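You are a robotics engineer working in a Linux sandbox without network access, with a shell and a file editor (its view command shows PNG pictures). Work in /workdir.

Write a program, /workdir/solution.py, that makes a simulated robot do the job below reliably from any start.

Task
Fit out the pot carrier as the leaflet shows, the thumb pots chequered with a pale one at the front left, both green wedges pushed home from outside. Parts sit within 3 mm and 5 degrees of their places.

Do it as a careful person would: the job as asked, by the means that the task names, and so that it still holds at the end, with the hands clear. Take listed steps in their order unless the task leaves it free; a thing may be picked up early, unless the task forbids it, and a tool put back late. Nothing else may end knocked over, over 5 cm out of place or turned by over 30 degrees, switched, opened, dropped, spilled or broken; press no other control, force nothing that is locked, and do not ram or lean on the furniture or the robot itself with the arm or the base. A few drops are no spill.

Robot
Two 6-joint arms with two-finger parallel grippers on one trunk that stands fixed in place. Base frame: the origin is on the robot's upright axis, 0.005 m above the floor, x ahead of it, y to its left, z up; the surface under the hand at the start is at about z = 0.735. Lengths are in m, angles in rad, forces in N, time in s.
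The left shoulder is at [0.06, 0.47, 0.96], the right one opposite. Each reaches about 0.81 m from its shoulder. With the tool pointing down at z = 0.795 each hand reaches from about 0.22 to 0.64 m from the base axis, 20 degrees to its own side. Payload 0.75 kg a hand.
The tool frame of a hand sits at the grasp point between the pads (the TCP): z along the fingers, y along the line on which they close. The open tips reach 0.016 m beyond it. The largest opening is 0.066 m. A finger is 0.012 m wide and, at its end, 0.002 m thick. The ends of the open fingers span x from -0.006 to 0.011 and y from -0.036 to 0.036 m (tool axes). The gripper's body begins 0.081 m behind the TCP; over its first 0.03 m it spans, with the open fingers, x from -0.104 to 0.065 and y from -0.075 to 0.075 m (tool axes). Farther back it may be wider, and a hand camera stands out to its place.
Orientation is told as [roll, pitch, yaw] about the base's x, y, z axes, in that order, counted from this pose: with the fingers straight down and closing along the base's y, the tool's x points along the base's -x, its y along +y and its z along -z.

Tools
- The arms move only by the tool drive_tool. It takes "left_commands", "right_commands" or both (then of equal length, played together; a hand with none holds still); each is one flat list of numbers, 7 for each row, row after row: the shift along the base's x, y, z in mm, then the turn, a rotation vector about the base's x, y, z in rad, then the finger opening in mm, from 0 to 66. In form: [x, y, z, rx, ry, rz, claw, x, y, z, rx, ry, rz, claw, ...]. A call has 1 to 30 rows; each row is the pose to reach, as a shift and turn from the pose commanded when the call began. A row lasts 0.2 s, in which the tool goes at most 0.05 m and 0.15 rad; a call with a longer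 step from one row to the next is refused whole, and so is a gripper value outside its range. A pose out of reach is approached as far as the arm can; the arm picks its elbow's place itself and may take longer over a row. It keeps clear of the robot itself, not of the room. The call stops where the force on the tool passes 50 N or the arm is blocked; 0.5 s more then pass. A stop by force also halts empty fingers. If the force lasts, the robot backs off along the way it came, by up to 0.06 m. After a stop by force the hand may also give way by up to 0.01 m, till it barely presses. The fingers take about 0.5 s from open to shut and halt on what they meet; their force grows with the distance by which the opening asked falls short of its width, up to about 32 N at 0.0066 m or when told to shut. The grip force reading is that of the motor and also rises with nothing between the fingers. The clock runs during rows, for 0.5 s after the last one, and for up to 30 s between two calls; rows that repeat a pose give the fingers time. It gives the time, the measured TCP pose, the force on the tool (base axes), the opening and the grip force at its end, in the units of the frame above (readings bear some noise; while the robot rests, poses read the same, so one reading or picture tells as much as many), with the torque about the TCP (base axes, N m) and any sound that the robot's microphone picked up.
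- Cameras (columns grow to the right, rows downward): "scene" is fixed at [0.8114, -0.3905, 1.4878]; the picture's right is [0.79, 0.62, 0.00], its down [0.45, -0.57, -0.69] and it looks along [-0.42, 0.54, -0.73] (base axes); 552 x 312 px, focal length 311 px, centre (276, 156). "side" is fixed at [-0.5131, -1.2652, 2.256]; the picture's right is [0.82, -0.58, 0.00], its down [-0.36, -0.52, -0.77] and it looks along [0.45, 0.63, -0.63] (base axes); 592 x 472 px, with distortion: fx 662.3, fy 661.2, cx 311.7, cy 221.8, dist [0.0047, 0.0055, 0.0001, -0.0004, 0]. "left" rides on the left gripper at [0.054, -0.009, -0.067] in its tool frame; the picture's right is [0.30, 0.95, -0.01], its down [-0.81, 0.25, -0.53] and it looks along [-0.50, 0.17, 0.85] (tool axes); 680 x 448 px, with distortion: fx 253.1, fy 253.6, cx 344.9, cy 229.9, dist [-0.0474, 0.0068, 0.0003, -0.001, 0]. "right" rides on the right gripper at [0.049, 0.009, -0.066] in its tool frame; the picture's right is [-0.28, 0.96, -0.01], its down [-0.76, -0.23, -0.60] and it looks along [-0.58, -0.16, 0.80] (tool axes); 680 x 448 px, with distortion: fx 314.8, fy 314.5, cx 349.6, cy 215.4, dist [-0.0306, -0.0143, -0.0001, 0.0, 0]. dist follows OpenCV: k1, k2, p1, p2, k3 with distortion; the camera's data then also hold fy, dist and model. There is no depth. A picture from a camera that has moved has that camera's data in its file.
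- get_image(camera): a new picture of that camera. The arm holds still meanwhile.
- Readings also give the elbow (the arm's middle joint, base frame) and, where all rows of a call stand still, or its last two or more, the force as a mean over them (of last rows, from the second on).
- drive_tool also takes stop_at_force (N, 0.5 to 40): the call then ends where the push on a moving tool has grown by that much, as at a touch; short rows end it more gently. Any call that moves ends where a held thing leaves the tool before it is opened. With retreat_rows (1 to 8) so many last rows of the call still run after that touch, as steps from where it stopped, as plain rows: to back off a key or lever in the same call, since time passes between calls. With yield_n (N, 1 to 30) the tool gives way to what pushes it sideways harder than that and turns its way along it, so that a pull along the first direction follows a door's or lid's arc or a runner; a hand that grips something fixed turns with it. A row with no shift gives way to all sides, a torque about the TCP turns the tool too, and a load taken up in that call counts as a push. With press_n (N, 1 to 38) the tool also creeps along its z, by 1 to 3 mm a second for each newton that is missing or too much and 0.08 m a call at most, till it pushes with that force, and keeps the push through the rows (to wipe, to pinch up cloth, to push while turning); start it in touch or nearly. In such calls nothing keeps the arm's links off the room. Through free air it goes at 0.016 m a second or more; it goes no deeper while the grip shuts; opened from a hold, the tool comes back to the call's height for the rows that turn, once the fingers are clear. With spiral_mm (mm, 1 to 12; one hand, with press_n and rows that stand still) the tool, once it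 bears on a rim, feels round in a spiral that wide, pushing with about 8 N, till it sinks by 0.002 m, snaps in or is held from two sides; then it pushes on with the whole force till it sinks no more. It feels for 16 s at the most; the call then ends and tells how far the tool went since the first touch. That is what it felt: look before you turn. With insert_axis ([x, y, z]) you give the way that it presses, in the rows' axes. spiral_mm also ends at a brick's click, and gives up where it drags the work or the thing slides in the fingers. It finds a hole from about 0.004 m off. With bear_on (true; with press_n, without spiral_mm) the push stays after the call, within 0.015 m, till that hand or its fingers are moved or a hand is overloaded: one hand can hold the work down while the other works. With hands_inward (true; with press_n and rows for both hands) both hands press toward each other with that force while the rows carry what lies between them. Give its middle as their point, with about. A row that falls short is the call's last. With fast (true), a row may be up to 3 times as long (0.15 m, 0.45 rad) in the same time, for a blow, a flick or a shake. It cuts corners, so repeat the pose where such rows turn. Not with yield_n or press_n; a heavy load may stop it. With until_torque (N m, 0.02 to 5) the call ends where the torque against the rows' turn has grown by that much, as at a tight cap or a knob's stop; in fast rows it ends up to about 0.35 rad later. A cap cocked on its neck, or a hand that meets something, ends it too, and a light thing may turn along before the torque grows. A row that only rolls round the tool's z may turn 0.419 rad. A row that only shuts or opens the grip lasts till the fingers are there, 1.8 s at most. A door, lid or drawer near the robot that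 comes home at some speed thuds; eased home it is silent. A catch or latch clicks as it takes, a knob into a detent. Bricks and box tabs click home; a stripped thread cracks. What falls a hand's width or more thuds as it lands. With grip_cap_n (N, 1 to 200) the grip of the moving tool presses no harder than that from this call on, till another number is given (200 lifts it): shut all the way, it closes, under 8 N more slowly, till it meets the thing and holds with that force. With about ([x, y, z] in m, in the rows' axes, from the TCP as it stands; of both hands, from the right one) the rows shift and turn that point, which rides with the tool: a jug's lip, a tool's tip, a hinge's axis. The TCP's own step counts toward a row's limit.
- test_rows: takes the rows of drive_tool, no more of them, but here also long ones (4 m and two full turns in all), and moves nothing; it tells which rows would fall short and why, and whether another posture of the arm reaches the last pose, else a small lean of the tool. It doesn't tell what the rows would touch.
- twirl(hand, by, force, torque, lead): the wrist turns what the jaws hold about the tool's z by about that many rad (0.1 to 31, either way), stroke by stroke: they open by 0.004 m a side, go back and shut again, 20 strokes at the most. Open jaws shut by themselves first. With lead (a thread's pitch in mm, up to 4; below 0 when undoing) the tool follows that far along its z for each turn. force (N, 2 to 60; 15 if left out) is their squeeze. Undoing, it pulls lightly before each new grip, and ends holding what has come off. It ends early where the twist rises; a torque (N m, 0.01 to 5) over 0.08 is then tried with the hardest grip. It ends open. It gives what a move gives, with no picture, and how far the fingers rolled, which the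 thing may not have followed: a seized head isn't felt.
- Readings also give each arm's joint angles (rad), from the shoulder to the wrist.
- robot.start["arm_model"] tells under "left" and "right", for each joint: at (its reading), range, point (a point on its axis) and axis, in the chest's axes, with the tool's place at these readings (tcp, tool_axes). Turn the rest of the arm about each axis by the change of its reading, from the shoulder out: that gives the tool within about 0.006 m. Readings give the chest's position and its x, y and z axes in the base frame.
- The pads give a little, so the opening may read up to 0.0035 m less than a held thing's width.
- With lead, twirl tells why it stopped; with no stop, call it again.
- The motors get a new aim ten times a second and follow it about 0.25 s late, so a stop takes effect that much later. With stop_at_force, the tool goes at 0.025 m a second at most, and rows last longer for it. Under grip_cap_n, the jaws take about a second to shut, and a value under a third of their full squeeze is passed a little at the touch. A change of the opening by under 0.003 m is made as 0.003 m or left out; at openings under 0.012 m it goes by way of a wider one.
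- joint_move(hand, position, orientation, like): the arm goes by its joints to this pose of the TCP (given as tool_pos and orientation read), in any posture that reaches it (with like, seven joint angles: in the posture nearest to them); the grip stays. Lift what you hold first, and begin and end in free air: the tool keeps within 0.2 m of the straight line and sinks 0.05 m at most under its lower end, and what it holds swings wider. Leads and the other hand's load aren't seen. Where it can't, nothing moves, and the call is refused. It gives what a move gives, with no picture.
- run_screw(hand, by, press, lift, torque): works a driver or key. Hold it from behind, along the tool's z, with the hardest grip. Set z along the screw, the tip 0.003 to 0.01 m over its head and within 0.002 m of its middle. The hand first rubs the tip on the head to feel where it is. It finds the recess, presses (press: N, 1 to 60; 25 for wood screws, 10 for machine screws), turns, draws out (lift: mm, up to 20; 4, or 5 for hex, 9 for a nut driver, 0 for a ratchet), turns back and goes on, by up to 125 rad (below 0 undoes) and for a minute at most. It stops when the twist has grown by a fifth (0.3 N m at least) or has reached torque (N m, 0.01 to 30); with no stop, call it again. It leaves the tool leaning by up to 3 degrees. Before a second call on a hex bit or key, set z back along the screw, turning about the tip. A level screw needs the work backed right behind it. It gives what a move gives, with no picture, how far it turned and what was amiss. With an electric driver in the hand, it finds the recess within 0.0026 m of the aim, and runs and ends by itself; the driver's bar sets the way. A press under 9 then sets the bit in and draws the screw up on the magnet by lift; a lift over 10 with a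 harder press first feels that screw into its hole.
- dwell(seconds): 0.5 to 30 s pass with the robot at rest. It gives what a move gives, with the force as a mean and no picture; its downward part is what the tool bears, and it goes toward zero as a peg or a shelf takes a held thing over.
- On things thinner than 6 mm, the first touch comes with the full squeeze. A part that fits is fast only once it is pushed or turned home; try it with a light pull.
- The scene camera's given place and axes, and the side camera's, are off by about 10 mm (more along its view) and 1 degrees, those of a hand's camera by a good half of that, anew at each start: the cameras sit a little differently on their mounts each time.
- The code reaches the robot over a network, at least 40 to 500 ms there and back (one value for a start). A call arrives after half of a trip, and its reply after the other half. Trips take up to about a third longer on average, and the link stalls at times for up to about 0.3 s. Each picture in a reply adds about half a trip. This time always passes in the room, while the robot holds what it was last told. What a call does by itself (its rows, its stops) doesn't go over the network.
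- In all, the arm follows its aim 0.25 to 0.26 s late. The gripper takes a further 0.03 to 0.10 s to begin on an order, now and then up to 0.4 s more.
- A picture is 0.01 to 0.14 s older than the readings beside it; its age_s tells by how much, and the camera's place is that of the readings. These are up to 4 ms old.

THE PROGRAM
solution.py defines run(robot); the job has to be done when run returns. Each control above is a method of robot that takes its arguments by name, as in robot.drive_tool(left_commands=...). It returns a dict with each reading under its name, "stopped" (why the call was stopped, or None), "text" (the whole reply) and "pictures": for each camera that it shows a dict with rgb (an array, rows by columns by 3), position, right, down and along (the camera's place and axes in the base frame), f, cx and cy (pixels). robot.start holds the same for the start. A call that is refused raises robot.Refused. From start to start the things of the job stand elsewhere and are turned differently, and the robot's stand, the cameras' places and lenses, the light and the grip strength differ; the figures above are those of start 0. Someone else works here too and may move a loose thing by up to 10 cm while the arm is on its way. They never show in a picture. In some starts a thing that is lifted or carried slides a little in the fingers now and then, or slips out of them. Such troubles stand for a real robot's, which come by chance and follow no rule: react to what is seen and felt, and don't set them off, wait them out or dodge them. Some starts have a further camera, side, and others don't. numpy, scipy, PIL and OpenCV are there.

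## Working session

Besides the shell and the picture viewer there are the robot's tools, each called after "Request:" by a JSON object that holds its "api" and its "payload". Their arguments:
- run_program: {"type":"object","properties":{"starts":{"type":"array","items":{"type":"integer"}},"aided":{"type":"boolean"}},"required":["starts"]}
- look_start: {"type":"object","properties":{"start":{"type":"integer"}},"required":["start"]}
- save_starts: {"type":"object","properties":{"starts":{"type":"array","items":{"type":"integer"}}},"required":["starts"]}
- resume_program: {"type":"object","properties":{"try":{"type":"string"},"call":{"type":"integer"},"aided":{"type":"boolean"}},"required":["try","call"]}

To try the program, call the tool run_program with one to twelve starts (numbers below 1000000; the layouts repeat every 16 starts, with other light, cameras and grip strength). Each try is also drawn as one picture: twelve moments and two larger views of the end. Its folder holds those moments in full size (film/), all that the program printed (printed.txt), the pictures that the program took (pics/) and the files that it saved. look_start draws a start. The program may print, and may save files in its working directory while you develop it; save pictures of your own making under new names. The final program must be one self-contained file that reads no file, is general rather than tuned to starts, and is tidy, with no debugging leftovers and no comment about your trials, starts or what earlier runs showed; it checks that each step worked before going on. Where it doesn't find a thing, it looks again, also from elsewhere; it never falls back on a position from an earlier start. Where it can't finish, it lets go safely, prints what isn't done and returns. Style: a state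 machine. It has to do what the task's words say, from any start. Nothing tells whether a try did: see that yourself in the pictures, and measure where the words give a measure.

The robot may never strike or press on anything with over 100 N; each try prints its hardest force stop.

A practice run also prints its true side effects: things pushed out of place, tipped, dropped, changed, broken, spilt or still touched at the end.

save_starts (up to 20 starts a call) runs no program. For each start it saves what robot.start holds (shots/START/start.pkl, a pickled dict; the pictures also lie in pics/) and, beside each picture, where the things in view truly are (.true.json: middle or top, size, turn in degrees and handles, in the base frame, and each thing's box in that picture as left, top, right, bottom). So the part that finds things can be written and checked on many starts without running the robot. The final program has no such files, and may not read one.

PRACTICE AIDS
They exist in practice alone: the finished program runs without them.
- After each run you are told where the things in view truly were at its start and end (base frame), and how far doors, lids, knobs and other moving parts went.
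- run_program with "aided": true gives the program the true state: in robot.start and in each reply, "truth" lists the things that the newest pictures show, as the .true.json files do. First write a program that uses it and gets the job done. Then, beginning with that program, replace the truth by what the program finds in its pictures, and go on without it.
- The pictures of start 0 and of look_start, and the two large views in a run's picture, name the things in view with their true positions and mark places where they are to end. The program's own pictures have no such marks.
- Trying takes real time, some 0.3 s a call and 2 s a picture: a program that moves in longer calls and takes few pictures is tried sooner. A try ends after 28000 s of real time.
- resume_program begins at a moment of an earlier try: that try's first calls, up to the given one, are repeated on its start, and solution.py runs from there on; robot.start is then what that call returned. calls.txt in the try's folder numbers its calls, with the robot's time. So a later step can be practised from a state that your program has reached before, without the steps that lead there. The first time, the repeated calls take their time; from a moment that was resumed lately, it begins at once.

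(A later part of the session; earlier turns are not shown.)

```bash
cd /workdir && cat src/g_plan.py src/e_search.py
```

```text
# ---------------------------------------------------------------- seats, grips and plans

class Seat:
    """Where a part is to be set down: its pose on a parent, and the way in.

    The part comes from the direction `way`. Its gates are the distances from home, in mm of the
    drawings, at which it has to enter a narrow opening.
    """

    def __init__(self, name, kind, parent, home, gates=(), way=UP, pale=None):
        self.name, self.kind, self.parent, self.home = name, kind, parent, home
        self.gates, self.own_way, self.pale = np.array(gates) * MM, np.array(way, float), pale
        self.entry = max(self.gates, default=(RIM - FLOOR) * MM * (parent.kind == "carrier"))
        self.tight = len(gates) > 0
        self.part, self.tries = None, 0

    @property
    def way(self):
        return self.parent.place[:3, :3] @ self.own_way

    def places(self, scale):
        """All the poses in which the part looks as it should."""
        homes = [self.home @ twin for twin in twins(self.kind)]
        return [self.parent.place @ pose(home[:3, 3] * scale, home[:3, :3]) for home in homes]

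    def twin_of(self, place):
        return np.argmax([np.trace((inv(home) @ place)[:3, :3]) for home in self.places(1)])

    def nearest(self, place, scale):
        return self.places(scale)[self.twin_of(place)]


@functools.lru_cache(None)
def twins(kind):
    """The turns that leave a part as it looks."""
    rolled = pose(UP * SOLIDS[kind].high[2], rot_x(np.pi))
    others = {"wedge": [rolled], "handle": [HALF_TURN, rolled, HALF_TURN @ rolled]}
    return [np.eye(4)] + others.get(kind, [HALF_TURN])


def leaflet_steps(carrier):
    """The carrier's seats in the leaflet's order."""
    def seat(name, kind, x, y, z, yaw, *gates, **more):
        return Seat(name, kind, carrier, flat_pose(x * MM, y * MM, z * MM, yaw), gates, **more)

    seats = [seat("long divider", "long divider", 0, 0, FLOOR, 0, RIM - FLOOR)]
    for name, x in (("middle", 0), ("left", -PITCH), ("right", PITCH)):
        seats.append(seat(name + " short divider", "short divider", x, 0, FLOOR, np.pi / 2,
                          RIM - FLOOR, NOTCH))
    seats.append(seat("sign", "sign", 0, SIGN_SLOT, FLOOR, 0, RIM - FLOOR))
    for pale, column in itertools.product((True, False), range(4)):
        front = (column % 2 == 0) == pale
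        name = f"{'pale' if pale else 'dark'} pot {column + 1} at the {'front' if front else 'back'}"
        seats.append(seat(name, "pot", (column - 1.5) * PITCH, PITCH / (-2 if front else 2), FLOOR,
                          0, pale=pale))
    seats.append(seat("handle", "handle", 0, 0, SHOULDER_TOP, 0, TENON_TOP - 1 - SHOULDER_TOP))
    for name, side in (("left", -1), ("right", 1)):
        seats.append(seat(name + " wedge", "wedge", side * (POST_OUT + WEDGE_NECK), 0,
                          SHOULDER_TOP + HANDLE_THICK, np.pi * (side > 0), 27.1, way=(side, 0, 0)))
    return seats


PINCH = np.array([TIP_MIDDLE, 0, TIP - 4]) * MM
AT_PINCH = pose(PINCH)


class Grip:
    """A way to hold a part. The finger ends reach down to `foot` and close along `across`."""

    def __init__(self, foot, across, tilt, width, cost):
        self.width, self.cost = width, cost + (tilt / (50 * DEG)) ** 2
        self.point = foot + UP * (4 * np.cos(tilt) + 5.3 * abs(np.sin(tilt))) * MM
        along = rot_exp(across * tilt) @ -UP
        rot = np.array([np.cross(across, along), across, along]).T
        self.local = pose(self.point - rot @ PINCH, rot)

    def tool(self, place, slack):
        """The tool's pose where the closing fingers have yet to turn the part by the slack."""
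        point, across = apply(place, self.point), place[:3, :3] @ self.local[:3, 1]
        axis = unit(np.cross(UP, across)) if self.width < 0.01 else UP
        return pose(point, rot_exp(axis * slack)) @ pose(-point) @ place @ self.local


def grips_for(kind, scale, towed):
    """The grips by which a part can be carried, or else towed over the table."""
    x_axis, y_axis = np.eye(3)[:2]
    tow_sites = {
        "carrier": [((x, 0, TENON_TOP - 13), *how) for x in (-134.4, 134.4)
                    for how in ((y_axis, 20, 0), (x_axis, 10, 3))],
        "handle": [((x, 0, 2.5), y_axis, 33.8, 0) for x in (-157, -115, 115, 157)],
    }
    sites = tow_sites[kind] if towed else {
        "long divider": [((x, 0, 15), y_axis, 7.8, (x / 45) ** 2)
                         for x in (-80, -42, -20, 20, 42, 80)],
        "short divider": [((x, 0, z), y_axis, 7.8, (x / 45) ** 2 + (z - 15) / 2)
                          for x in (-42, -26, 0, 26, 42) for z in (15, 21.5)],
        "sign": [((x, 0, SIGN_HIGH - 12.5), y_axis, 3.9, (x / 20) ** 2) for x in (-14, 0, 14)],
        "pot": [((0, 0, POT_RIM - depth), across, width - depth / 6, (20 - depth) / 6)
                for across, width in ((x_axis, 43), (y_axis, 44)) for depth in (12, 20)],
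        "handle": [((x, 0, 2.5), y_axis, 33.8, (x / 22) ** 2) for x in (-40, -18, 0, 18, 40)],
        "wedge": [((-16, 0, 2.8), y_axis, 19.6, 0)],
    }[kind]
    grips = [Grip(np.array(foot) * MM * scale, across * flip, tilt * DEG, width * MM * scale, cost)
             for foot, across, width, cost in sites
             for flip in (1, -1) for tilt in (-55, 55, *range(-60, 61, 10))]
    for grip in grips if kind == "wedge" else ():
        lean_over_tenon = max(0, 0.1 - grip.local[0, 2])
        grip.cost += (lean_over_tenon / 0.4) ** 2
    return [grip for grip in grips if apply(grip.local, PALM.corners)[:, 2].min() > 0.009]


class Move:
    """One hand takes a part with a grip and sets it into a seat, or tows it there."""

    def __init__(self, hand, part, grip, slack, opening, seat, twin, towed):
        self.hand, self.part, self.grip, self.slack = hand, part, grip, slack
        self.opening, self.seat, self.twin, self.towed = opening, seat, twin, towed
        self.start, self.hold, self.troubles = part.place, grip.local @ AT_PINCH, 0

    def shapes(self, scene):
        """The room that the move takes at both of its ends."""
        place, chain = self.seat.places(scene.scale)[self.twin], self.hand.chain
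        return (chain.shapes(self.grip.tool(self.start, self.slack), self.opening)
                + chain.shapes(place @ self.grip.local, self.opening)
                + [scene.shape(self.part, place)])


def rise_of(tool):
    """The steepest way up that stays in the plane between the fingers."""
    return unit(UP - tool[:3, 1] * tool[2, 1])


def table_seat(scene, kind, place):
    local = inv(scene.table.place) @ place
    return Seat("table", kind, scene.table, pose(local[:3, 3] / scene.scale, local[:3, :3]))


def strain_along(hand, tools, way, spare=0.0):
    moved = tools.copy()
    moved[..., :3, 3] += way
    return np.maximum(hand.chain.strain(tools, spare), hand.chain.strain(moved, spare))


LET_GO, RACK = 0.011, 0.018
NO_PLAN = (np.inf, None)


class Planner:
    """Weighs the ways to move one part by the arm's posture and by the room that the hand has.

    A hold is a hand with a grip. Movable bodies may be in the way, at a price.
    """

    def __init__(self, scene, part, movable=(), towed=False):
        self.scene, self.part, self.movable, self.towed = scene, part, movable, towed
        self.others = scene.shapes([part, *movable])
        self.holds = list(itertools.product(scene.hands.values(),
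                                            grips_for(part.kind, scene.scale, towed)))
        loose = scene.shape(part).corners()[:, 2].min() < scene.table_z + 2.3 * MM
        self.slacks = (0, -10, 10, -20, 20, -28, 28, -36, 36) if loose else (0, -7, 7)
        if towed or part.kind == "handle":
            self.slacks = (0,)
        self.spare = 0.003 * isinstance(part.parent, Hand)

    def in_the_way(self, shapes):
        return [body for body in self.movable
                if clearance(shapes, [self.scene.shape(body)], 0.008) < 0.008]

    def crowding(self, hand, tool, gap, place):
        scene, spare, own = self.scene, self.spare, [self.scene.shape(self.part, place)]
        shapes = hand.chain.shapes(tool, gap)
        body = room_for(scene, shapes[2:], self.others + own, 0.025)
        if body + spare < 0.005 or (not spare and clearance(shapes[:2], own, 0.003) < 0.003):
            return np.inf
        fingers = clearance(shapes[:2], self.others, 0.007)
        corners = np.concatenate([shape.corners() for shape in shapes[:2]]) - UP * scene.table_z
        if min(fingers - 0.0005, corners[:, 2].min()) + spare < 0:
            return np.inf
        on_rack = corners[:, 2] < np.minimum(RACK, scene.ground.height[scene.ground.cells(corners)])
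        return (((0.025 - body) / 0.01) ** 2 + ((0.007 - fingers) / 0.004) ** 2
                + 30 * scene.ground.risk(shapes[2], scene.table_z) + 0.25 * on_rack.sum()
                + 7 * len(self.in_the_way(shapes + own)))

    def pick(self, hand, grip):
        """The cost of taking the part where it is, with the best slack and opening."""
        options, place = [], self.part.place
        for slack in np.array(self.slacks) * DEG:
            cost = strain_along(hand, grip.tool(place, slack), UP * 0.01) + abs(slack) / (6 * DEG)
            cost += (slack / (14 * DEG)) ** 2 * (self.part.kind == "pot")
            options += [(cost + extra, (slack, min(OPEN, grip.width + 2 * margin * MM)))
                        for margin, extra in ((13, 0), (9, 0.2), (5.5, 0.8), (3.8, 2.5))]
        return cheapest(options, lambda o: self.crowding(hand, grip.tool(place, o[0]), o[1], place))

    def put(self, hand, grip, seat):
        """The cost of setting the part into a seat, and which way round that is best done."""
        places = seat.places(self.scene.scale)
        costs = strain_along(hand, places @ grip.local, seat.way * (seat.entry + 0.012), self.spare)
        return cheapest(zip(costs, itertools.count()), lambda k: self.crowding(
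            hand, places[k] @ grip.local, grip.width + LET_GO, places[k]))

    def distrust(self, hand, grip):
        """A cost for holds like those with which this part has given trouble."""
        ways = [offset(failed.local, grip.local) / np.repeat((0.015, 0.3), 3)
                for its_hand, failed in self.part.failed_holds if its_hand is hand]
        return sum(3 * np.exp(-way @ way) for way in ways)

    def picks(self):
        """Cost, slack and opening for each hold that can take the part where it is."""
        found = {hold: self.pick(*hold) for hold in self.holds}
        return {hold: (cost + hold[1].cost + self.distrust(*hold), how)
                for hold, (cost, how) in found.items() if how}

    def move(self, hold, seat, twin=0):
        return Move(hold[0], self.part, hold[1], *self.picks[hold][1], seat, twin, self.towed)

    def direct(self, seat):
        """The cost of the best single move into the seat, and that move."""
        put = functools.lru_cache(None)(lambda hold: self.put(*hold, seat))
        options = [(cost, hold) for hold, (cost, _) in self.picks.items()]
        cost, hold = cheapest(options, lambda hold: 1.5 * put(hold)[0])
        return (cost, self.move(hold, seat, put(hold)[1])) if hold else NO_PLAN

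    def free_places(self):
        """Poses at which the part may stand on bare table."""
        scene, ground = self.scene, self.scene.ground
        room = ground.room(self.others)
        places = np.array([flat_pose(x, y, scene.table_z, yaw)
                           for x, y in ground.spots[::2, ::2][room[::2, ::2] > 0.025]
                           for yaw in np.arange(0, 2 * np.pi, np.pi / 8)]).reshape(-1, 4, 4)
        outline = self.part.solid.outline[::3] * scene.scale
        spare = room[ground.cells(outline @ places[:, :2, :3].transpose(0, 2, 1)
                                  + places[:, None, :2, 3])].min(1)
        return places[spare > 0.012], (0.02 / spare[spare > 0.012]) ** 2

    def best_stop(self, *stages, keep_off=()):
        """The best pose on the table for a hold of each stage: cost, pose and the first hold.

        A stage gives the cost so far for each of its holds.
        """
        places, bounds = self.free_places()
        apart = np.linalg.norm(places - self.part.place, axis=1)
        bounds += 2 * apart[:, 3]
        if not self.spare:
            bounds[(apart[:, 3] < 0.015) & (apart[:, 0] < 0.25)] = np.inf
        tables = []
        for costs in stages:
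            holds = sorted(costs, key=costs.get)[:20]
            table = np.array([costs[hand, grip] + strain_along(hand, places @ grip.local, UP * 0.03)
                              for hand, grip in holds]).reshape(len(holds), len(places))
            bounds += table.min(0, initial=np.inf)
            tables.append((holds, table))

        def chosen(k):
            for holds, table in tables:
                options = [(table[h, k] - table[:, k].min(), holds[h])
                           for h in np.argsort(table[:, k])[:3]]
                yield cheapest(options, lambda hold: self.crowding(
                    hold[0], places[k] @ hold[1].local, min(OPEN, hold[1].width + 0.02), places[k]))

        def further_cost(k):
            if clearance([self.scene.shape(self.part, places[k])], keep_off, 0.04) < 0.04:
                return np.inf
            return sum(cost for cost, _ in chosen(k))

        cost, k = cheapest([(bounds[k], k) for k in np.argsort(bounds)[:1500]], further_cost)
        if k is None:
            return np.inf, None, None
        return cost, table_seat(self.scene, self.part.kind, places[k]), next(chosen(k))[1]

    def onto_table(self, *later_stages, keep_off=()):
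        firsts = {hold: cost for hold, (cost, _) in self.picks.items()}
        cost, stop, hold = self.best_stop(firsts, *later_stages, keep_off=keep_off)
        return (cost + 2.5, self.move(hold, stop)) if stop else NO_PLAN

    def puts(self, seat):
        return {hold: 1.5 * self.put(*hold, seat)[0] + hold[1].cost for hold in self.holds}

    def by_way_of_table(self, seat):
        """The cost of the best pair of moves with a stop on the table, and the first of them."""
        return self.onto_table(self.puts(seat)) if self.picks else NO_PLAN


def best_of(plans):
    return min(plans, key=lambda plan: plan[0], default=NO_PLAN)


def plan_transfer(scene, parts, seat, movable=()):
    planners = [Planner(scene, part, movable) for part in parts]
    best = best_of(planner.direct(seat) for planner in planners)
    if best[0] > 7:
        easiest = min(planners, key=lambda planner: best_of(planner.picks.values())[0])
        best = best_of([best, easiest.by_way_of_table(seat)])
    return best


def plan_clearing(scene, parts, seat):
    """A move that takes a pot out of the way of one of these parts."""
    movable = [pot for pot in scene.of_kind("pot") if pot.parent is scene.table and pot not in parts]
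    cost, wanted = plan_transfer(scene, parts, seat, movable) if movable else NO_PLAN
    if wanted is None:
        return NO_PLAN
    room = wanted.shapes(scene)
    more, move = best_of(Planner(scene, pot).onto_table(keep_off=room)
                         for pot in Planner(scene, wanted.part, movable).in_the_way(room))
    return cost + max(0, more - 7), move


def plan_tows(scene, part, places):
    """For each pose that the part is free to be towed to, the cost and the move."""
    planner, here = Planner(scene, part, towed=True), scene.shape(part)
    others = [scene.shape(body) for body in scene.bodies if part not in (body, body.parent)]
    bare = (scene.ground.room([]) > 0.012) | scene.ground.under(here)
    least = [clearance([here], [other], 0.008) - 0.001 for other in others]

    def is_free(place):
        shape = scene.shape(part, place)
        return bare[scene.ground.under(shape)].all() and all(
            clearance([shape], [other], room) >= room for other, room in zip(others, least))

    for place in places:
        cost, hold = best_of((cost + hand.chain.strain(place @ grip.local), (hand, grip))
                             for (hand, grip), (cost, _) in planner.picks.items())
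        if cost < np.inf and all(is_free(between(part.place, place, k / 5)) for k in range(1, 6)):
            way, (hand, grip) = offset(part.place, place), hold
            cost += planner.crowding(hand, place @ grip.local, grip.width + LET_GO, place)
            far = (np.hypot(*way[:2]) / 0.04) ** 2 + (way[5] / (15 * DEG)) ** 2
            yield (cost + (4 + far if part.kind == "carrier" else 2 + far / 5),
                   planner.move(hold, table_seat(scene, part.kind, place)))


def plan_towing(scene, parts, seat):
    """A tow of the carrier or the handle that brings the seat within reach or frees the part."""
    here = seat.parent.place
    options = list(plan_tows(scene, seat.parent, [
        shifted(here, (x, y, 0)) @ flat_pose(0, 0, 0, turn * DEG) for turn in range(-20, 21, 10)
        for x in (0, -0.03, -0.06, -0.1) for y in (-0.06, -0.03, 0, 0.03, 0.06, 0.1) if x or y or turn]))
    if seat.kind == "handle" and parts[0].parent is scene.table:
        options += plan_tows(scene, parts[0], [
            parts[0].place @ flat_pose(along, aside, 0, turn * DEG) for turn in (-7, 0, 7)
            for along in (-0.08, 0, 0.08) for aside in (-0.04, -0.02, 0, 0.02, 0.04)])

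    def after(option, rest_of_cost):
        cost, move = option
        with scene.supposing(move.part, move.seat.places(scene.scale)[0]):
            return cost + rest_of_cost(), move

    def roughly():
        planner = Planner(scene, parts[0])
        planner.holds, planner.slacks = planner.holds[::2], (0,)
        return min(best_of(planner.picks.values())[0], 20) + min(planner.puts(seat).values())

    likeliest = sorted(options, key=lambda option: after(option, roughly)[0])[:4]
    return best_of(after(option, lambda: plan_transfer(scene, parts, seat)[0]) for option in likeliest)


def plan_move(scene, parts, seat):
    """The cost of bringing one of these parts to the seat, and the next move toward that."""
    best = NO_PLAN
    for plan in (plan_transfer, plan_clearing, plan_towing):
        if best[0] > 12:
            best = best_of([best, plan(scene, parts, seat)])
    return best


# ---------------------------------------------------------------- finding parts on the table

STUFF = {"carrier": "wood", "handle": "wood", "wedge": "green"}
COUNTS = {"handle": 1, "long divider": 1, "pot": 8, "short divider": 3, "sign": 1, "wedge": 2}
PERIODS = {"pot": np.pi / 2, "wedge": 2 * np.pi}
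SLATS = ("long divider", "short divider", "sign")
AT_REST = {kind: doubt((2.5, 2.5, 3), (2, 1.5, 3)) if kind in SLATS
           else doubt((2.5, 2.5, 0.3), (0.3, 0.3, 4)) for kind in SOLIDS}


def covered(picture, shapes):
    """Which pixels these shapes, given in the camera's axes, cover."""
    mask = np.zeros(picture.size[::-1], np.uint8)
    for shape in shapes:
        for piece in shape.solid.pieces:
            points = apply(shape.place, piece * shape.scale)
            points = np.linspace(points[:, None], points, 5).reshape(-1, 3)
            points = points[points[:, 2] > 0.3 * np.linalg.norm(points, axis=1)]
            if len(points) > 2:
                outline = cv2.convexHull(np.round(picture.project(points)).astype(np.int32))
                cv2.fillConvexPoly(mask, outline, 1)
    return cv2.dilate(mask, np.ones((5, 5))) > 0


class Search:
    """Looks through pictures for a kind of part, at every spot and turn on the table."""

    def __init__(self, scene, pictures, kind, rest, blur):
        self.scene, self.pictures, self.kind, self.blur = scene, pictures, kind, blur
        self.solid, self.cell = SOLIDS[kind], 1.3 * blur * MM
        corners = self.solid.corners @ rest.T * scene.scale
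        middle = (corners.min(0) + corners.max(0)) / 2
        self.lying = pose((-middle[0], -middle[1], -corners[:, 2].min()), rest)
        self.radius = np.linalg.norm((corners - middle)[:, :2], axis=1).max()
        self.breadth = np.ptp(corners[:, :2], axis=0).min()
        self._choose_edges()

    def _choose_edges(self):
        """Takes points on the edges that show from most sides, and points just within."""
        solid = self.solid
        eyes = [rot_z(a) @ (0.2, 0, 0.35) for a in np.arange(8) * np.pi / 4 + 0.3]
        lifted = solid.points + solid.outward * 0.1 * MM
        shown = np.mean([solid.hit(eye, lifted) > 1 for eye in apply(inv(self.lying), eyes)], 0)
        chosen = np.flatnonzero((shown > 0.6) & ~solid.hollow)
        ways = np.abs(solid.along[chosen]).argmax(1)
        chosen = chosen[np.argsort(solid.rank[chosen] * np.bincount(ways)[ways] ** 0.3)[:240]]
        chosen = np.random.default_rng(0).permutation(chosen)[:60]
        points = solid.points[chosen] * self.scene.scale
        self.points = apply(self.lying, points)
        self.ahead = apply(self.lying, points + solid.along[chosen] * MM)
        self.within = apply(self.lying, points - solid.outward[chosen] * 2.7 * MM)[:24]

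    def _filled(self, spots, height):
        """Whether the pictures leave room for the part's colour at this height over each spot."""
        points = np.dstack([spots, np.full(spots.shape[:2], self.scene.table_z + height)])
        votes = np.zeros(spots.shape[:2])
        for picture in self.pictures:
            pixels = picture.pixels(points)
            stuff = cv2.dilate(picture.stuff[STUFF.get(self.kind, "any")], np.ones((5, 5)))
            vote = np.where(picture.explained, 0, stuff / 85 - 2).astype(np.float32)
            near = np.linalg.norm(points - picture.camera[:3, 3], axis=2) < 0.6
            votes += picture.sample(vote, pixels) * picture.inside(pixels) * near
        on_table = self.scene.ground.in_the_open(spots, 0.025 + self.breadth / 2)
        return np.where(on_table, np.sign(np.round(votes)), -1)

    def _roomy_places(self, period):
        """Rows of x, y and turn at which the part would lie within its colour."""
        spots = np.stack(np.mgrid[0.15:0.85:self.cell, -0.42:0.72:self.cell], -1)
        levels, level_of = np.unique(np.round(self.within[:, 2] / 0.006), return_inverse=True)
        rim = int(self.radius / self.cell) + 2
        filled = np.array([np.pad(self._filled(spots, self.within[level_of == k, 2].mean()), rim)
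                           for k in range(len(levels))], np.int8)
        rows, columns = spots.shape[:2]
        places, fills = [], []
        for yaw in np.arange(0, period, min(1.2 * self.cell / self.radius, 0.14)):
            cells = np.round((self.within @ rot_z(yaw).T)[:, :2] / self.cell).astype(int) + rim
            fill = sum(filled[k, i:i + rows, j:j + columns] for k, (i, j) in zip(level_of, cells))
            roomy = fill > 0.55 * len(cells)
            places.append(np.c_[spots[roomy], np.full(roomy.sum(), yaw)])
            fills.append(fill[roomy])
        return np.concatenate(places)[np.argsort(-np.concatenate(fills), kind="stable")[:150000]]

    def _edge_scores(self, places, count):
        turns = Rotation.from_rotvec(places[:, 2:] * UP).as_matrix().transpose(0, 2, 1)
        feet = np.c_[places[:, :2], np.full(len(places), self.scene.table_z)]
        total, weight = np.zeros(len(places)), np.zeros(len(places))
        for picture in self.pictures:
            near = (picture.inside(picture.pixels(feet), -20)
                    & (np.linalg.norm(feet - picture.camera[:3, 3], axis=1) < 0.55))
            axes = (turns[near] @ picture.camera[:3, :3]).astype(np.float32)
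            origins = apply(inv(picture.camera), feet[near]).astype(np.float32)[:, None]
            pixels, ahead = (picture.project(p[:count].astype(np.float32) @ axes + origins)
                             for p in (self.points, self.ahead))
            column, row = np.clip(pixels + 0.5, 0, picture.size - 1).astype(int).transpose(2, 0, 1)
            shown = picture.inside(pixels) & ~picture.explained[row, column]
            bins = bin_of((ahead - pixels)[..., ::-1] * (-1, 1))
            total[near] += (picture.edge_maps(self.blur / 2)[bins, row, column] * shown).sum(1)
            weight[near] += shown.sum(1)
        return total / 255 / (weight + 0.6 * count)

    def best(self, number, period):
        """The likeliest poses: no two of them alike, and no more than three at one spot."""
        places = self._roomy_places(period)
        for count, kept in ((16, 6000), (60, 2000)):
            if len(places):
                scores = np.concatenate([self._edge_scores(places[k:k + 5000], count)
                                         for k in range(0, len(places), 5000)])
                places = places[np.argsort(-scores)[:min(kept, (scores > 0.1).sum())]]
        found = np.zeros((0, 3))
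        while len(places) and len(found) < number:
            found = np.r_[found, places[:1]]
            apart = np.linalg.norm((places - found[-1])[:, :2], axis=1)
            turned = self.radius * np.abs(wrap(places[:, 2] - found[-1, 2], period))
            crowded = (np.linalg.norm((found - found[-1])[:, :2], axis=1) < 0.02).sum() > 2
            places = places[apart > 0.02 if crowded else apart + turned > 5 * self.cell]
        return [flat_pose(x, y, self.scene.table_z, yaw) @ self.lying for x, y, yaw in found]


def explain(scene, picture, but=()):
    picture.explained = covered(picture, [shape for shape, _ in scene.screens(picture, but)])


def find_carrier(scene, pictures):
    """Finds the carrier picture by picture, as the arms' errors aren't known yet."""
    spread, found = with_scale(doubt((8, 8, 10), 2.3), 0.02), []
    on_holder = SOLIDS["carrier"].points[:, 1] < -68 * MM
    front = np.zeros(3)
    for picture in pictures:
        explain(scene, picture)
        for place in Search(scene, [picture], "carrier", np.eye(3), 6).best(3, np.pi):
            fit = scene.edge_fit(picture, "carrier", place).solve(spread)
            if fit.share > 0.72 and fit.count > 250:
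                place = nudged(place, fit.step[:6])
                found.append((fit.share, picture, place))
                for way in (place, place @ HALF_TURN):
                    holder = scene.edge_fit(picture, "carrier", way, usable=on_holder)
                    front -= way[:3, 1] * holder.count * (holder.solve(SETTLING).share - 0.5)
                break
    if not found:
        return None
    found.sort(key=lambda f: -f[0])
    place = found[0][2] @ (HALF_TURN if found[0][2][:3, 1] @ front > 0 else np.eye(4))
    carrier = scene.add("carrier", flat_pose(*place[:2, 3], scene.table_z, yaw_of(place)),
                        doubt((25, 25, 0.05), (0.02, 0.02, 5)))
    surest = [picture for _, picture, _ in found]
    for picture in surest + [p for p in pictures if p not in surest]:
        scene.recall(picture)
        picture.hand.calibrations += bool(scene.see([picture], carrier, least=0.7))
    return carrier


def support(scene, pictures, kind, place, but=()):
    """The share of a supposed part's edges that the three best pictures of it show."""
    spread = in_own_axes(doubt((2, 2, 1.5), (0.7, 0.7, 2)), place)
    near = sorted(pictures, key=lambda p: np.linalg.norm((p.camera - place)[:3, 3]))
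    fits = [scene.edge_fit(p, kind, place, but) for p in near
            if p.inside(p.pixels(place[:3, 3]), -60)]
    fits = [f.solve(with_scale(spread, 0.003)) for f in sorted(fits, key=lambda f: -f.count)[:3]]
    return mean_of(fits, lambda fit: fit.share, 12)


def refind_carrier(scene, pictures, carrier):
    """Finds the carrier after it was moved, with all that it holds; whether it showed."""
    load = [body for body in scene.bodies if carrier in (body, body.parent)]
    for picture in pictures:
        scene.recall(picture)
        explain(scene, picture, load)
    best, most = None, 0.62
    for place in Search(scene, pictures, "carrier", np.eye(3), 3).best(8, np.pi):
        place = place @ (HALF_TURN if place[:3, 0] @ carrier.place[:3, 0] < 0 else np.eye(4))
        with scene.supposing(carrier, place):
            share = support(scene, pictures, "carrier", place, [carrier])
        if share > most:
            best, most = place, share
    if best is None:
        return False
    scene.put(carrier, scene.table, best, doubt((3, 3, 0.05), (0.02, 0.02, 2)))
    for picture in pictures:
        scene.recall(picture)
        scene.see([picture], carrier, least=0.62)
    return True


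def is_vacant(scene, kind, place):
    shape = Shape(SOLIDS[kind], place, scene.scale)
    core = apply(place, (shape.solid.points - shape.solid.outward * 2.4 * MM)[::7] * scene.scale)
    return (all(np.mean(other.solid.depth(other.own(core)) > 0) < 0.1 for other in scene.shapes())
            and all(np.linalg.norm(scene.shape(twin).middle - shape.middle) > 0.016
                    for twin in scene.of_kind(kind)))


def find_parts(scene, pictures, kind, number, least):
    """Adds up to that many parts of a kind that show this least share of edges; returns them."""
    rests = [(np.eye(3), PERIODS.get(kind, np.pi))]
    for picture in pictures:
        scene.recall(picture)
        explain(scene, picture)
    places = [place for rest, period in rests
              for place in Search(scene, pictures, kind, rest, 2.4).best(14 + 3 * number, period)]
    if kind == "pot":
        places += [place @ QUARTER_TURN for place in places]
    shares = [support(scene, pictures, kind, place) for place in places]
    found = []
    for k in np.argsort(shares)[::-1]:
        if shares[k] > least and len(found) < number and is_vacant(scene, kind, places[k]):
            found.append(scene.add(kind, places[k], in_own_axes(AT_REST[kind], places[k])))
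    for picture in pictures:
        scene.recall(picture)
        for body in found:
            if scene.see([picture], body, least=0.65) and kind == "pot":
                scene.study_pot(picture, body)
    return found
```

```bash
cd /workdir && cat src/b_parts.py src/h_eyes.py src/f_arms.py
```

```text
# ---------------------------------------------------------------- drawings of the parts (mm)

PITCH = 62.0
FLOOR = 7.8
RIM = 39.3
POST_IN, POST_OUT = 129.5, 139.3
SHOULDER_TOP, TENON_TOP = 124.8, 156.5
HANDLE_THICK = 11.8
DIVIDER_HIGH, NOTCH = 29.5, 14.3
POT_RIM, POT_HIGH, POT_WALL = 61.35, 67.6, 3.73
WEDGE_NECK = -5.8
SIGN_SLOT = -70.25
STAND_HIGH, STAND_FLOOR, SIGN_HIGH = 15.7, 4.0, 55.8


def carrier_solid():
    """x runs along the carrier, and the sign's holder is on the front, at -y."""
    quarter = [
        box(0, POST_IN, 62.1, 67.4, FLOOR, RIM),
        box(124.1, POST_IN, 0, 62.1, FLOOR, RIM),
        box(4.75, PITCH - 4.75, 58.2, 62.1, FLOOR, RIM),
        box(PITCH + 4.75, 124.1, 58.2, 62.1, FLOOR, RIM),
        box(120.2, 124.1, 4.75, 58.2, FLOOR, RIM),
        box(POST_IN, POST_OUT, 4.7, 10, 136.4, 147.3),
    ]
    end = [
        box(POST_IN, POST_OUT, -15.8, 15.8, 0, SHOULDER_TOP),
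        box(POST_IN, POST_OUT, -10, 10, SHOULDER_TOP, 136.4),
        box(POST_IN, POST_OUT, -10, 10, 147.3, 154.4) + layer(131.4, 137.4, -8, 8, TENON_TOP),
        box(30.9, 39, -73.1, -67.4, 0, RIM),
        box(25.1, 39, -76.9, -73.1, 0, RIM),
    ]
    bottom = box(-POST_IN, POST_IN, -67.4, 67.4, 0, FLOOR)
    return Solid([bottom] + mirrored(mirrored(quarter, 1) + end, 0))


def long_divider_solid():
    teeth = [box(4.75, PITCH - 4.75, -3.9, 3.9, NOTCH, DIVIDER_HIGH),
             box(PITCH + 4.75, 123.2, -3.9, 3.9, NOTCH, DIVIDER_HIGH)]
    return Solid([box(-123.2, 123.2, -3.9, 3.9, 0, NOTCH)] + mirrored(teeth, 0), 0.7)


def short_divider_solid():
    feet = mirrored([box(4.75, 61.2, -3.9, 3.9, 0, 15.3)], 0)
    return Solid([box(-61.2, 61.2, -3.9, 3.9, 15.3, DIVIDER_HIGH)] + feet, 0.7)


def pot_solid():
    """A tapered square tube with horns and feet; its keyholes look along x."""
    def half(z):
        return 15.7 + 0.083 * z, 16.32 + 0.083 * z

    def end_wall(z, corner=None):
        a, b = half(z)
        return layer(a - POT_WALL, a, -b if corner is None else b - corner, b, z)

    def side_wall(z, corner=None):
        a, b = np.subtract(half(z), (POT_WALL, 0))
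        return layer(-a if corner is None else a + POT_WALL - corner, a, b - POT_WALL, b, z)

    corner = [end_wall(POT_RIM, 6.2) + end_wall(POT_HIGH, 2.67), end_wall(0, 3) + end_wall(5, 7.4),
              side_wall(POT_RIM, 10.65) + side_wall(POT_HIGH, 6.8),
              side_wall(0, 4.7) + side_wall(5, 7.3)]
    return Solid(mirrored([end_wall(5) + end_wall(POT_RIM)], 0)
                 + mirrored([side_wall(5) + side_wall(POT_RIM)], 1)
                 + mirrored(mirrored(corner, 0), 1))


def handle_solid():
    end = [box(140.4, 167.6, -16.9, 16.9, 0, HANDLE_THICK)]
    end += mirrored([box(128.4, 140.4, 10.75, 16.9, 0, HANDLE_THICK)], 1)
    return Solid([box(-128.4, 128.4, -16.9, 16.9, 0, HANDLE_THICK)] + mirrored(end, 0))


def wedge_solid():
    """The point is at +x."""
    point = list(itertools.product((21.3,), (-2.1, 2.1), (1.8, 7.0)))
    return Solid([box(-21.3, WEDGE_NECK, -9.8, 9.8, 0, 8.8),
                  box(WEDGE_NECK, 15.3, -3.95, 3.95, 0, 8.8) + point], 0.6)


STAND = box(-47.5, 47.5, -12, 12, 0, STAND_HIGH)
SIGN = np.array(box(-30, 30, -1.95, 1.95, 0, SIGN_HIGH))
SOLIDS = {
    "carrier": carrier_solid(),
    "long divider": long_divider_solid(),
    "short divider": short_divider_solid(),
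    "sign": Solid([SIGN], 0.7, outline_only=True),
    "sign's top": Solid([box(-30, 30, -1.95, 1.95, SIGN_HIGH - 0.2, SIGN_HIGH)], 0.7, outline_only=True),
    "stand": Solid([STAND], outline_only=True),
    "sign in stand": Solid([STAND, SIGN + UP * STAND_FLOOR], outline_only=True),
    "pot": pot_solid(),
    "handle": handle_solid(),
    "wedge": wedge_solid(),
}


# ---------------------------------------------------------------- drawings of the hand (mm)

TIP, TIP_MIDDLE = 16.1, 4.0
FINGER_END = layer(-0.9, 9.4, 0, 0.5, TIP) + layer(-15.4, 22.9, 4.0, 10, -26)
KNUCKLE = layer(-16, 23, 4, 18, -26)
FINGER = [layer(-1.2, 9.4, 0, 2.5, TIP) + KNUCKLE,
          KNUCKLE + layer(-25, 31, 8, 26, -48) + layer(-25, 31, 11, 26, -80)]
FINGERS = {side: Solid([np.array(piece) * (1, side, 1) for piece in FINGER], 4) for side in (1, -1)}
PALM = Solid([box(-35, 30, -75, 75, -102, -79), box(-40, 30, -32, 32, -225, -102),
              box(-106, -40, -24, 24, -150, -95), box(30, 68, -30, 30, -90, -58)], 12)
LINK = Solid([box(-40, 40, -50, 50, -40, 330)], 20)
TRUNK = Solid([box(-200, 165, -570, 570, -260, -140)] + mirrored(
    [box(-45, 165, 365, 575, -140, -90) + layer(20, 100, 410, 530, 40)], 1), 20)


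def finger_ends(gap):
    return Solid(mirrored([np.array(FINGER_END) + (0, gap / MM / 2, 0)], 1))


def finger_shapes(tool, gap):
    return [Shape(solid, shifted(tool, tool[:3, 1] * side * gap / 2))
            for side, solid in FINGERS.items()]


# ---------------------------------------------------------------- arm kinematics

DOWN = np.diag([-1.0, 1.0, -1.0])
UPPER_ARM, UPPER_BEND = np.hypot(0.3, 0.06), np.arctan2(0.06, 0.3)
FOREARM, WRIST_TO_TOOL, FULL_STRETCH = 0.3, 0.1997, 0.601
JOINT_MARGINS = np.array([0.08, 0.02, 0.08, 0.08, 0.08, 0.08])


def read_pose(reply, hand):
    turn = Rotation.from_euler("xyz", reply[hand + "_orientation"]).as_matrix()
    return pose(reply[hand + "_tool_pos"], turn @ DOWN)


class Chain:
    """Waist, shoulder, elbow and a roll-pitch-roll wrist."""

    def __init__(self, start, hand):
        model = start["arm_model"][hand]
        self.shoulder = np.add(start["chest position"], model["point"][1])
        low, high = np.array(model["range"])[[0, 1, 3, 4, 5, 6]].T
        self.low, self.high = low + JOINT_MARGINS, high - JOINT_MARGINS

    def links(self, q):
        """Each joint's axis and a point on it, and the tool's pose."""
        waist = rot_z(q[0])
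        fore = waist @ rot_y(q[1] + q[2])
        rolled = fore @ rot_z(q[3])
        tool = rolled @ rot_y(q[4]) @ rot_z(q[5])
        elbow = self.shoulder + waist @ rot_y(q[1] + UPPER_BEND)[:, 2] * UPPER_ARM
        wrist = elbow + fore[:, 2] * FOREARM
        axes = np.array([UP, waist[:, 1], waist[:, 1], fore[:, 2], rolled[:, 1], tool[:, 2]])
        points = np.array([self.shoulder, self.shoulder, elbow, wrist, wrist, wrist])
        return axes, points, pose(wrist + tool[:, 2] * WRIST_TO_TOOL, tool)

    def tool(self, q):
        return self.links(q)[2]

    def joints(self, tool):
        """The angles for a pose, or for many; where out of reach, those of the stretched arm."""
        x, y, z, place = tool.T[:, :3]
        ahead, left, up = ((place - z * WRIST_TO_TOOL).T - self.shoulder).T
        out, waist = np.hypot(ahead, left), np.arctan2(left, ahead)
        cos_elbow = (out ** 2 + up ** 2 - UPPER_ARM ** 2 - FOREARM ** 2) / (2 * UPPER_ARM * FOREARM)
        elbow = np.arccos(np.clip(cos_elbow, -1, 1))
        upper = (np.arctan2(out, up)
                 - np.arctan2(FOREARM * np.sin(elbow), UPPER_ARM + FOREARM * np.cos(elbow)))
        cos_w, sin_w = np.cos(waist), np.sin(waist)
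        cos_f, sin_f = np.cos(upper + elbow), np.sin(upper + elbow)
        x_on, y_on, z_on = ((v[0] * cos_w + v[1] * sin_w) * sin_f + v[2] * cos_f for v in (x, y, z))
        z_down = (z[0] * cos_w + z[1] * sin_w) * cos_f - z[2] * sin_f
        z_left = z[1] * cos_w - z[0] * sin_w
        return np.array([waist, upper - UPPER_BEND, elbow + UPPER_BEND, np.arctan2(z_left, z_down),
                         np.arctan2(np.hypot(z_left, z_down), z_on), np.arctan2(y_on, -x_on)]).T

    def to_wrist(self, tool):
        return tool[..., :3, 3] - tool[..., :3, 2] * WRIST_TO_TOOL - self.shoulder

    def stretch(self, tool):
        return np.linalg.norm(self.to_wrist(tool), axis=-1)

    def drawn_in(self, tool, most):
        return shifted(tool, -unit(self.to_wrist(tool)) * max(0, self.stretch(tool) - most))

    def within_reach(self, tool, most=FULL_STRETCH):
        """The pose, leaned outward and drawn in as far as is needed for the arm to get there."""
        axis = np.cross(tool[:3, 2], unit(self.to_wrist(tool)))
        lean = (self.stretch(tool) - most) / (WRIST_TO_TOOL * max(0.3, np.linalg.norm(axis)))
        tool = pose(tool[:3, 3], rot_exp(unit(axis) * np.clip(lean, 0, 0.2)) @ tool[:3, :3])
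        return self.tool(np.clip(self.joints(self.drawn_in(tool, most)), self.low, self.high))

    def strain(self, tool, spare=0.0):
        """Zero for an easy pose, more for an awkward one, infinite for one out of reach."""
        stretch, q = self.stretch(tool), self.joints(tool)
        _, shoulder, _, roll, pitch, spin = q.T
        fine = ((stretch > 0.19) & (stretch < FULL_STRETCH - 0.004 + spare) & (pitch > 0.25)
                & (abs(roll) < 2) & ((q > self.low) & (q < self.high)).all(-1))
        excess = [(stretch - 0.55) / 0.04, (shoulder - 1.13) / 0.05, (abs(spin) - 1.7) / 1.2,
                  (0.8 - pitch) / 0.35 * np.sqrt(1 + 2 * abs(roll)), (pitch - 1.8) / 0.3]
        return (np.maximum(excess, 0) ** 2).sum(0) + np.where(fine, 0, np.inf)

    def shapes(self, tool, gap):
        """The fingers, the palm and the forearm."""
        axes, points, _ = self.links(self.joints(tool))
        forearm = np.array([np.cross(axes[2], axes[3]), axes[2], axes[3]]).T
        return finger_shapes(tool, gap) + [Shape(PALM, tool), Shape(LINK, pose(points[2], forearm))]


# ---------------------------------------------------------------- looking

def about_pinch(part, spread):
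    """A covariance that is given at the finger ends, told in the held part's own axes."""
    carry = adjoint(inv(part.local) @ AT_PINCH)
    return carry @ spread @ carry.T


SEATED_PLAY = {"long divider": doubt((0.7, 0.4, 1.5), (0.5, 0.7, 0.2)),
               "short divider": doubt((0.7, 0.4, 1.5), (0.5, 1.3, 0.4)),
               "sign": doubt((0.7, 0.4, 2), (0.7, 1, 0.7)),
               "pot": doubt((3, 3, 0.7), (0.7, 0.7, 4)),
               "handle": doubt((0.7, 0.7, 1.5), (1.5, 0.6, 0.2)),
               "wedge": doubt((3, 0.7, 1), (2, 2, 3))}


def jolt(body):
    """How far a body may have moved since it was last seen, given what holds it."""
    if isinstance(body.parent, Hand):
        return about_pinch(body, doubt((3, 0.05, 3), (0.1, 4, 0.1)) if body.kind in SLATS
                           else doubt((3, 0.3, 3), (2, 4, 2)))
    if body.kind == "carrier":
        return doubt((3, 3, 0.05), (0.02, 0.02, 1.2))
    if body.kind == "stand":
        return doubt(0.5, 0.1)
    if body.parent.kind == "stand":
        return doubt((0.7, 0.5, 0.4), (0.3, 0.3, 0.5))
    if body.parent.kind == "carrier":
        return SEATED_PLAY[body.kind]
    return in_own_axes(doubt((5, 5, 0.3), (0.15, 0.15, min(8, 0.25 / body.solid.radius))), body.place)


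class Eyes:
    """Takes the hand cameras to where they can see, and keeps the scene up to date."""

    SPOTS = {"left": ((0.33, 0.18), (0.5, 0.1), (0.58, 0.25), (0.66, 0.44), (0.5, 0.5), (0.31, 0.48)),
             "right": ((0.33, -0.12), (0.55, -0.12), (0.52, 0.12), (0.35, 0.1))}

    def __init__(self, scene, arms):
        self.scene, self.arms = scene, arms
        self.random = np.random.default_rng(0)

    def look(self, hand, *focus, wide=False, second=None):
        """Takes a picture and fits the bodies in focus; if wide, all the others nearby too.

        A second hand adds its picture of the same moment.
        """
        scene, pictures = self.scene, [self.arms[h].snap() for h in (hand, second) if h]
        bases = [body.parent for body in focus if body.parent in scene.bodies]
        focus = list(dict.fromkeys([*bases, *focus]))
        near = [body for body in scene.bodies if wide and body not in focus
                and np.linalg.norm((body.place - pictures[0].camera)[:3, 3]) < 0.42]
        for body in scene.bodies:
            body.fits = []
        for body in sorted(focus + near, key=lambda body: body.kind != "carrier"):
            body.seen = scene.see(pictures, body, jolt(body) if body in focus else None)
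            if body.seen is False:
                body.seen = scene.see(pictures, body, jolt(body) * (6 if body in focus else 1))
            if body.seen:
                body.misses = 0
            elif sum(fit.count for fit in body.fits) > 80:
                body.misses += 1
        if wide:
            self.map_ground(pictures)
        return pictures[0]

    def map_ground(self, pictures):
        for picture in pictures:
            self.scene.ground.take_in(picture, self.scene.table_z)
        for body in self.scene.bodies:
            if not isinstance(body.parent, Hand):
                self.scene.ground.account_for(self.scene.shape(body), RACK * (body.kind in SLATS))

    def go_see(self, hand, points, distance, slant, **wishes):
        """Takes a hand to a viewpoint; False if there is none within its reach."""
        arm = self.arms[hand]
        if not self.scene.held_by(hand):
            arm.open_aloft(OPEN)
        tool = viewpoint(self.scene, arm, points, distance, slant, **wishes)
        return tool is not None and arm.travel(tool)

    def make_room(self, hand):
        """Sends the other hand out of the way."""
        self.arms[self.scene.other_hand(hand)].park()

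    def scan(self, hand, spots):
        """Pictures of the table round each spot, from changing sides."""
        pictures, sides = [], []
        self.make_room(hand)
        for x, y in spots:
            middle = np.array([x, y, self.scene.table_z + 0.02])
            points = middle + np.array(list(itertools.product((-0.07, 0, 0.07), (-0.1, 0, 0.1), (0,))))
            if self.go_see(hand, points, 0.33, 25, floor=0.23, unlike=[middle + s for s in sides[-2:]]):
                pictures.append(self.look(hand, wide=True))
                sides.append(pictures[-1].camera[:3, 3] - middle)
        return pictures

    def scan_table(self, scatter=0.0):
        return [picture for name, spots in self.SPOTS.items() for picture in self.scan(
            self.scene.hands[name], self.random.normal(spots, scatter))]

    def nearest_hand(self, point):
        return min(self.arms, key=lambda hand: np.linalg.norm(hand.chain.shoulder - point))

    def scan_round(self, point):
        hand, turn = self.nearest_hand(point), self.random.uniform(0, 2 * np.pi)
        return self.scan(hand, [(point + rot_z(turn + k * np.pi / 2)[:, 0] * 0.06)[:2]
                                for k in range(4)])

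    def settle(self, pictures):
        """Maps the ground anew from pictures that were taken before the arms' errors were known."""
        scene = self.scene
        scene.ground = Ground(scene.own_width)
        with scene.looking_back():
            for picture in pictures:
                scene.recall(picture)
        self.map_ground(pictures)
        scene.ground.find_wall()

    def find_missing(self, pictures, earlier_searches=0):
        """Searches the pictures for all the parts that aren't known, less strictly each time."""
        scene, least = self.scene, 0.72 - 0.02 * earlier_searches
        with scene.looking_back():
            for kind, count in COUNTS.items():
                if kind == "sign" and not scene.of_kind("stand"):
                    for stand in find_parts(scene, pictures, "sign in stand", 1, least):
                        stand.kind = "stand"
                        scene.add(kind, shifted(stand.place, UP * STAND_FLOOR * MM),
                                  doubt((0.7, 0.4, 0.4), (1.5, 0.3, 0.5)), stand)
                missing = count - len(scene.of_kind(kind))
                if missing:
                    find_parts(scene, pictures, kind, missing, least)
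        self.map_ground([])

    def go_see_part(self, hand, part, place, distance, slant, **wishes):
        outline = self.scene.shape(part, place).outline()
        outline = outline[outline[:, 2] >= np.median(outline[:, 2])]
        return self.go_see(hand, outline[::max(1, len(outline) // 24)], distance, slant, but=[part],
                           facing=place[:3, 1] if part.kind in SLATS else None, **wishes)

    def inspect(self, hand, part, views, also=()):
        """Looks at a part from that many sides; whether it showed."""
        eyes, shown = [], 0
        for _ in range(views + 1):
            distance = 0.15 + 0.6 * part.solid.radius
            if shown < views and self.go_see_part(hand, part, part.place, distance, 35, unlike=eyes):
                picture = self.look(hand, part, *also, wide=True)
                eyes.append(picture.camera[:3, 3])
                shown += bool(part.seen)
        return shown > 0


# ---------------------------------------------------------------- moving the arms

OPEN = 0.066
OVER_ALL = 0.18
SWING = np.array([0.007, 0, 0.008, 0.008, 0, 0.012])
MOST_LAG = np.array([0.04, 0.06, 0.06, 0.2, 0.08, 0.2])


class Trouble(Exception):
    """A step didn't work out."""


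class Arm:
    """Drives one hand. Poses are true ones, unless they are called readings or aims."""

    def __init__(self, robot, scene, hand):
        self.robot, self.scene, self.hand, self.chain = robot, scene, hand, hand.chain
        self.aim, self.claw, self.lag, self.fell_short = hand.read, OPEN, np.zeros(6), False
        self.rest = pose(self.chain.shoulder * (1, 0.85, 1) + (0.24, 0, 0.08), DOWN)

    def send(self, aims, **options):
        """Plays the aims row by row; False if the arm was stopped."""
        while aims:
            aims = self.rows_through(aims)
            batch, aims = aims[:30], aims[30:]
            rows = [[*(aim[:3, 3] - self.aim[:3, 3]) / MM,
                     *rot_log(aim[:3, :3] @ self.aim[:3, :3].T), self.claw / MM] for aim in batch]
            options[self.hand.name + "_commands"] = np.ravel(rows).tolist()
            reply = self.robot.drive_tool(**options)
            for name, hand in self.scene.hands.items():
                hand.gap = reply[name + "_finger_gap"]
                self.scene.set_reading(hand, read_pose(reply, name))
            self.fell_short = reply["stopped"] or "out of reach" in reply["text"]
            self.aim = self.hand.read if self.fell_short else batch[-1]
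            if reply["stopped"]:
                return False
        return True

    def rows_through(self, aims):
        """The aims, with more put between them where a step is too long for one row."""
        rows = []
        for a, b in zip([self.aim] + aims, aims):
            way = offset(a, b)
            count = int(max(np.linalg.norm(way[:3]) / 0.048, np.linalg.norm(way[3:]) / 0.145)) + 1
            rows += [between(a, b, (k + 1) / count) for k in range(count)]
        return rows

    def play(self, q):
        """How far each joint's aim must lead it before friction lets it move."""
        reach = np.hypot(*(self.chain.tool(q)[:2, 3] - self.chain.shoulder[:2]))
        return np.array([2.3, 1 + 27 * reach, 4, 1.2, 2, 2]) / 1000

    def aim_for(self, q, push):
        return self.chain.drawn_in(self.chain.tool(q + self.lag + self.play(q) * push), 0.603)

    def learn_lag(self, wanted, gain):
        if not self.fell_short:
            self.lag = np.clip(self.lag + gain * (wanted - self.hand.q), -MOST_LAG, MOST_LAG)

    def follow(self, readings, touching=False, **options):
        """Goes through the readings, with each joint's aim led by its play and its lag."""
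        path = np.array([self.hand.q] + [self.chain.joints(r) for r in readings])
        steps = np.diff(path, axis=0)
        pushes = np.clip(np.r_[steps[:1], steps] / 0.002, -1, 1)
        aims = [self.aim_for(q, push) for q, push in zip(path, pushes)]
        if not self.send(aims, **options):
            return False
        if not touching:
            self.learn_lag(path[-1], 0.8 if np.abs(steps).sum() > 0.3 else 0.4)
        return True

    def glide(self, goal, step=0.012, **options):
        """Goes straight to a pose."""
        return self.follow(self.line(self.hand.place, goal, step) or [self.hand.read], **options)

    def hop(self, goal, way):
        """Backs off along a way and comes onto a pose, each joint from the same side as ever.

        Friction then leaves much the same error each time, which the lag makes up for. Joints that
        a descent would leave at rest are swung.
        """
        hand, shares, swung = self.hand, np.array([1, 1, 1, 1, 1, 0.77, 0.54, 0.23, 0]), way[2] > 0.5
        back = way * 0.013 if swung else way * 0.01 + UP * 0.002
        path = np.array([self.chain.joints(hand.reading_for(shifted(goal, back * share)))
                         for share in shares])
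        push = np.clip((path[-1] - path[0]) / 0.002, -1, 1) * ((0, 1, 1, 0, 1, 0) if swung else 1)
        path[2:] += np.outer(shares[2:], SWING * swung)
        self.send_all([self.aim_for(q, push if k > 3 else -push) for k, q in enumerate(path)])
        miss = np.linalg.norm((goal - hand.place)[:3, 3])
        self.learn_lag(path[-1], np.interp(miss / MM, (1.5, 4), (0.35, 0.9)))

    def dip(self, depth, way):
        """Goes straight on after a hop; a swung waist is eased so that friction holds it."""
        arm = self.hand.read[:3, 3] - self.chain.shoulder
        ease = np.cross(UP, arm) * 0.6 * self.play(self.hand.q)[0] * way[2]
        self.send_all([shifted(self.aim, ease - way * depth * share) for share in (0.6, 1)])

    def send_all(self, aims):
        if not self.send(aims):
            raise Trouble(f"the {self.hand.name} arm was stopped")

    def shapes(self, tool):
        held = self.scene.held_by(self.hand)
        load = [self.scene.shape(held, tool @ held.local)] if held else []
        return self.chain.shapes(tool, max(self.hand.gap, self.claw)) + load

    def _way_to(self, goal):
        """Readings along the lowest way that is free: up, across by the joints, and down."""
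        scene, hand, chain = self.scene, self.hand, self.chain
        things, arm = scene.shapes([scene.held_by(hand)]), scene.other_hand(hand).shapes()
        ends = [hand.place, goal]

        def room(tool):
            shapes = self.shapes(tool)
            return min(room_for(scene, shapes, things, 0.03), clearance(shapes, arm, 0.045) / 1.5)

        def wanted(tool):
            ways = [np.linalg.norm((tool - end)[:2, 3]) + 0.1 * np.linalg.norm(offset(tool, end)[3:])
                    for end in ends]
            return min(0.03, *(0.7 * r + 0.3 * way for r, way in zip(rooms, ways)))

        rooms = [room(end) for end in ends]
        far = np.linalg.norm((goal - hand.place)[:2, 3]) > 0.07
        least = max(self.above(end)[2, 3] for end in ends) if far else min(goal[2, 3], hand.place[2, 3])
        pulls = [(self.rest - end)[:3, 3] * (0.4, 0.4, 0) for end in ends]
        heights = least + np.array([0, 0.03, 0.06, 0.11, 0.17, 0.24])
        for care, drawn, height in itertools.product((1, 0.5), np.ndindex(2, 2), heights):
            tops = [shifted(end, UP * max(0, height - end[2, 3]) + pull * share)
                    for end, pull, share in zip(ends, pulls, drawn)]
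            a, b = (chain.joints(chain.within_reach(hand.reading_for(top), 0.595)) for top in tops)
            count = int(np.abs((b - a) * (2, 2, 2, 1, 1, 1)).max() / 0.12) + 1
            way = (self.line(ends[0], tops[0], 0.03)
                   + [chain.tool(q) for q in np.linspace(a, b, count + 1)[1:]]
                   + self.line(tops[1], ends[1], 0.03))
            if all(room(tool) >= care * wanted(tool) - 0.002 for tool in map(hand.true_pose, way)):
                return way
        return None

    def line(self, start, goal, step):
        way = offset(start, goal)
        count = int(np.ceil((np.linalg.norm(way[:3]) + 0.15 * np.linalg.norm(way[3:])) / step - 1e-6))
        return [self.chain.within_reach(self.hand.reading_for(between(start, goal, (k + 1) / count)))
                for k in range(count)]

    def travel(self, goal):
        """Goes through free air; False if no way is free."""
        way = self._way_to(goal)
        if way and not self.follow(way):
            raise Trouble(f"the {self.hand.name} arm was stopped on its way")
        return way is not None

    def reach(self, goal):
        if not self.travel(goal):
            raise Trouble(f"the {self.hand.name} arm has no free way")

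    def above(self, tool):
        """The pose over this one at which the hand and its load are higher than any part."""
        lowest = min(shape.corners()[:, 2].min() for shape in self.shapes(tool))
        lift = max(0, self.scene.table_z + OVER_ALL - lowest)
        return self.chain.within_reach(shifted(tool, UP * lift), 0.585)

    def rise(self):
        top = self.above(self.hand.place)
        if top[2, 3] > self.hand.place[2, 3] + 0.015:
            self.glide(top, 0.03)

    def go_above(self, goal):
        self.reach(self.above(goal))

    def park(self):
        if np.linalg.norm(offset(self.hand.place, self.rest)) > 0.1:
            self.reach(self.rest)

    def open_aloft(self, opening):
        """Has the fingers go to this opening during the next move, once they are in free air."""
        if opening > self.claw:
            self.rise()
        self.claw = opening

    def set_claw(self, opening):
        self.claw = opening
        self.send([self.aim] * 4)

    def snap(self):
        name = self.hand.name
        return self.scene.take_in(self.hand, self.robot.get_image(camera=name)["pictures"][name])
```

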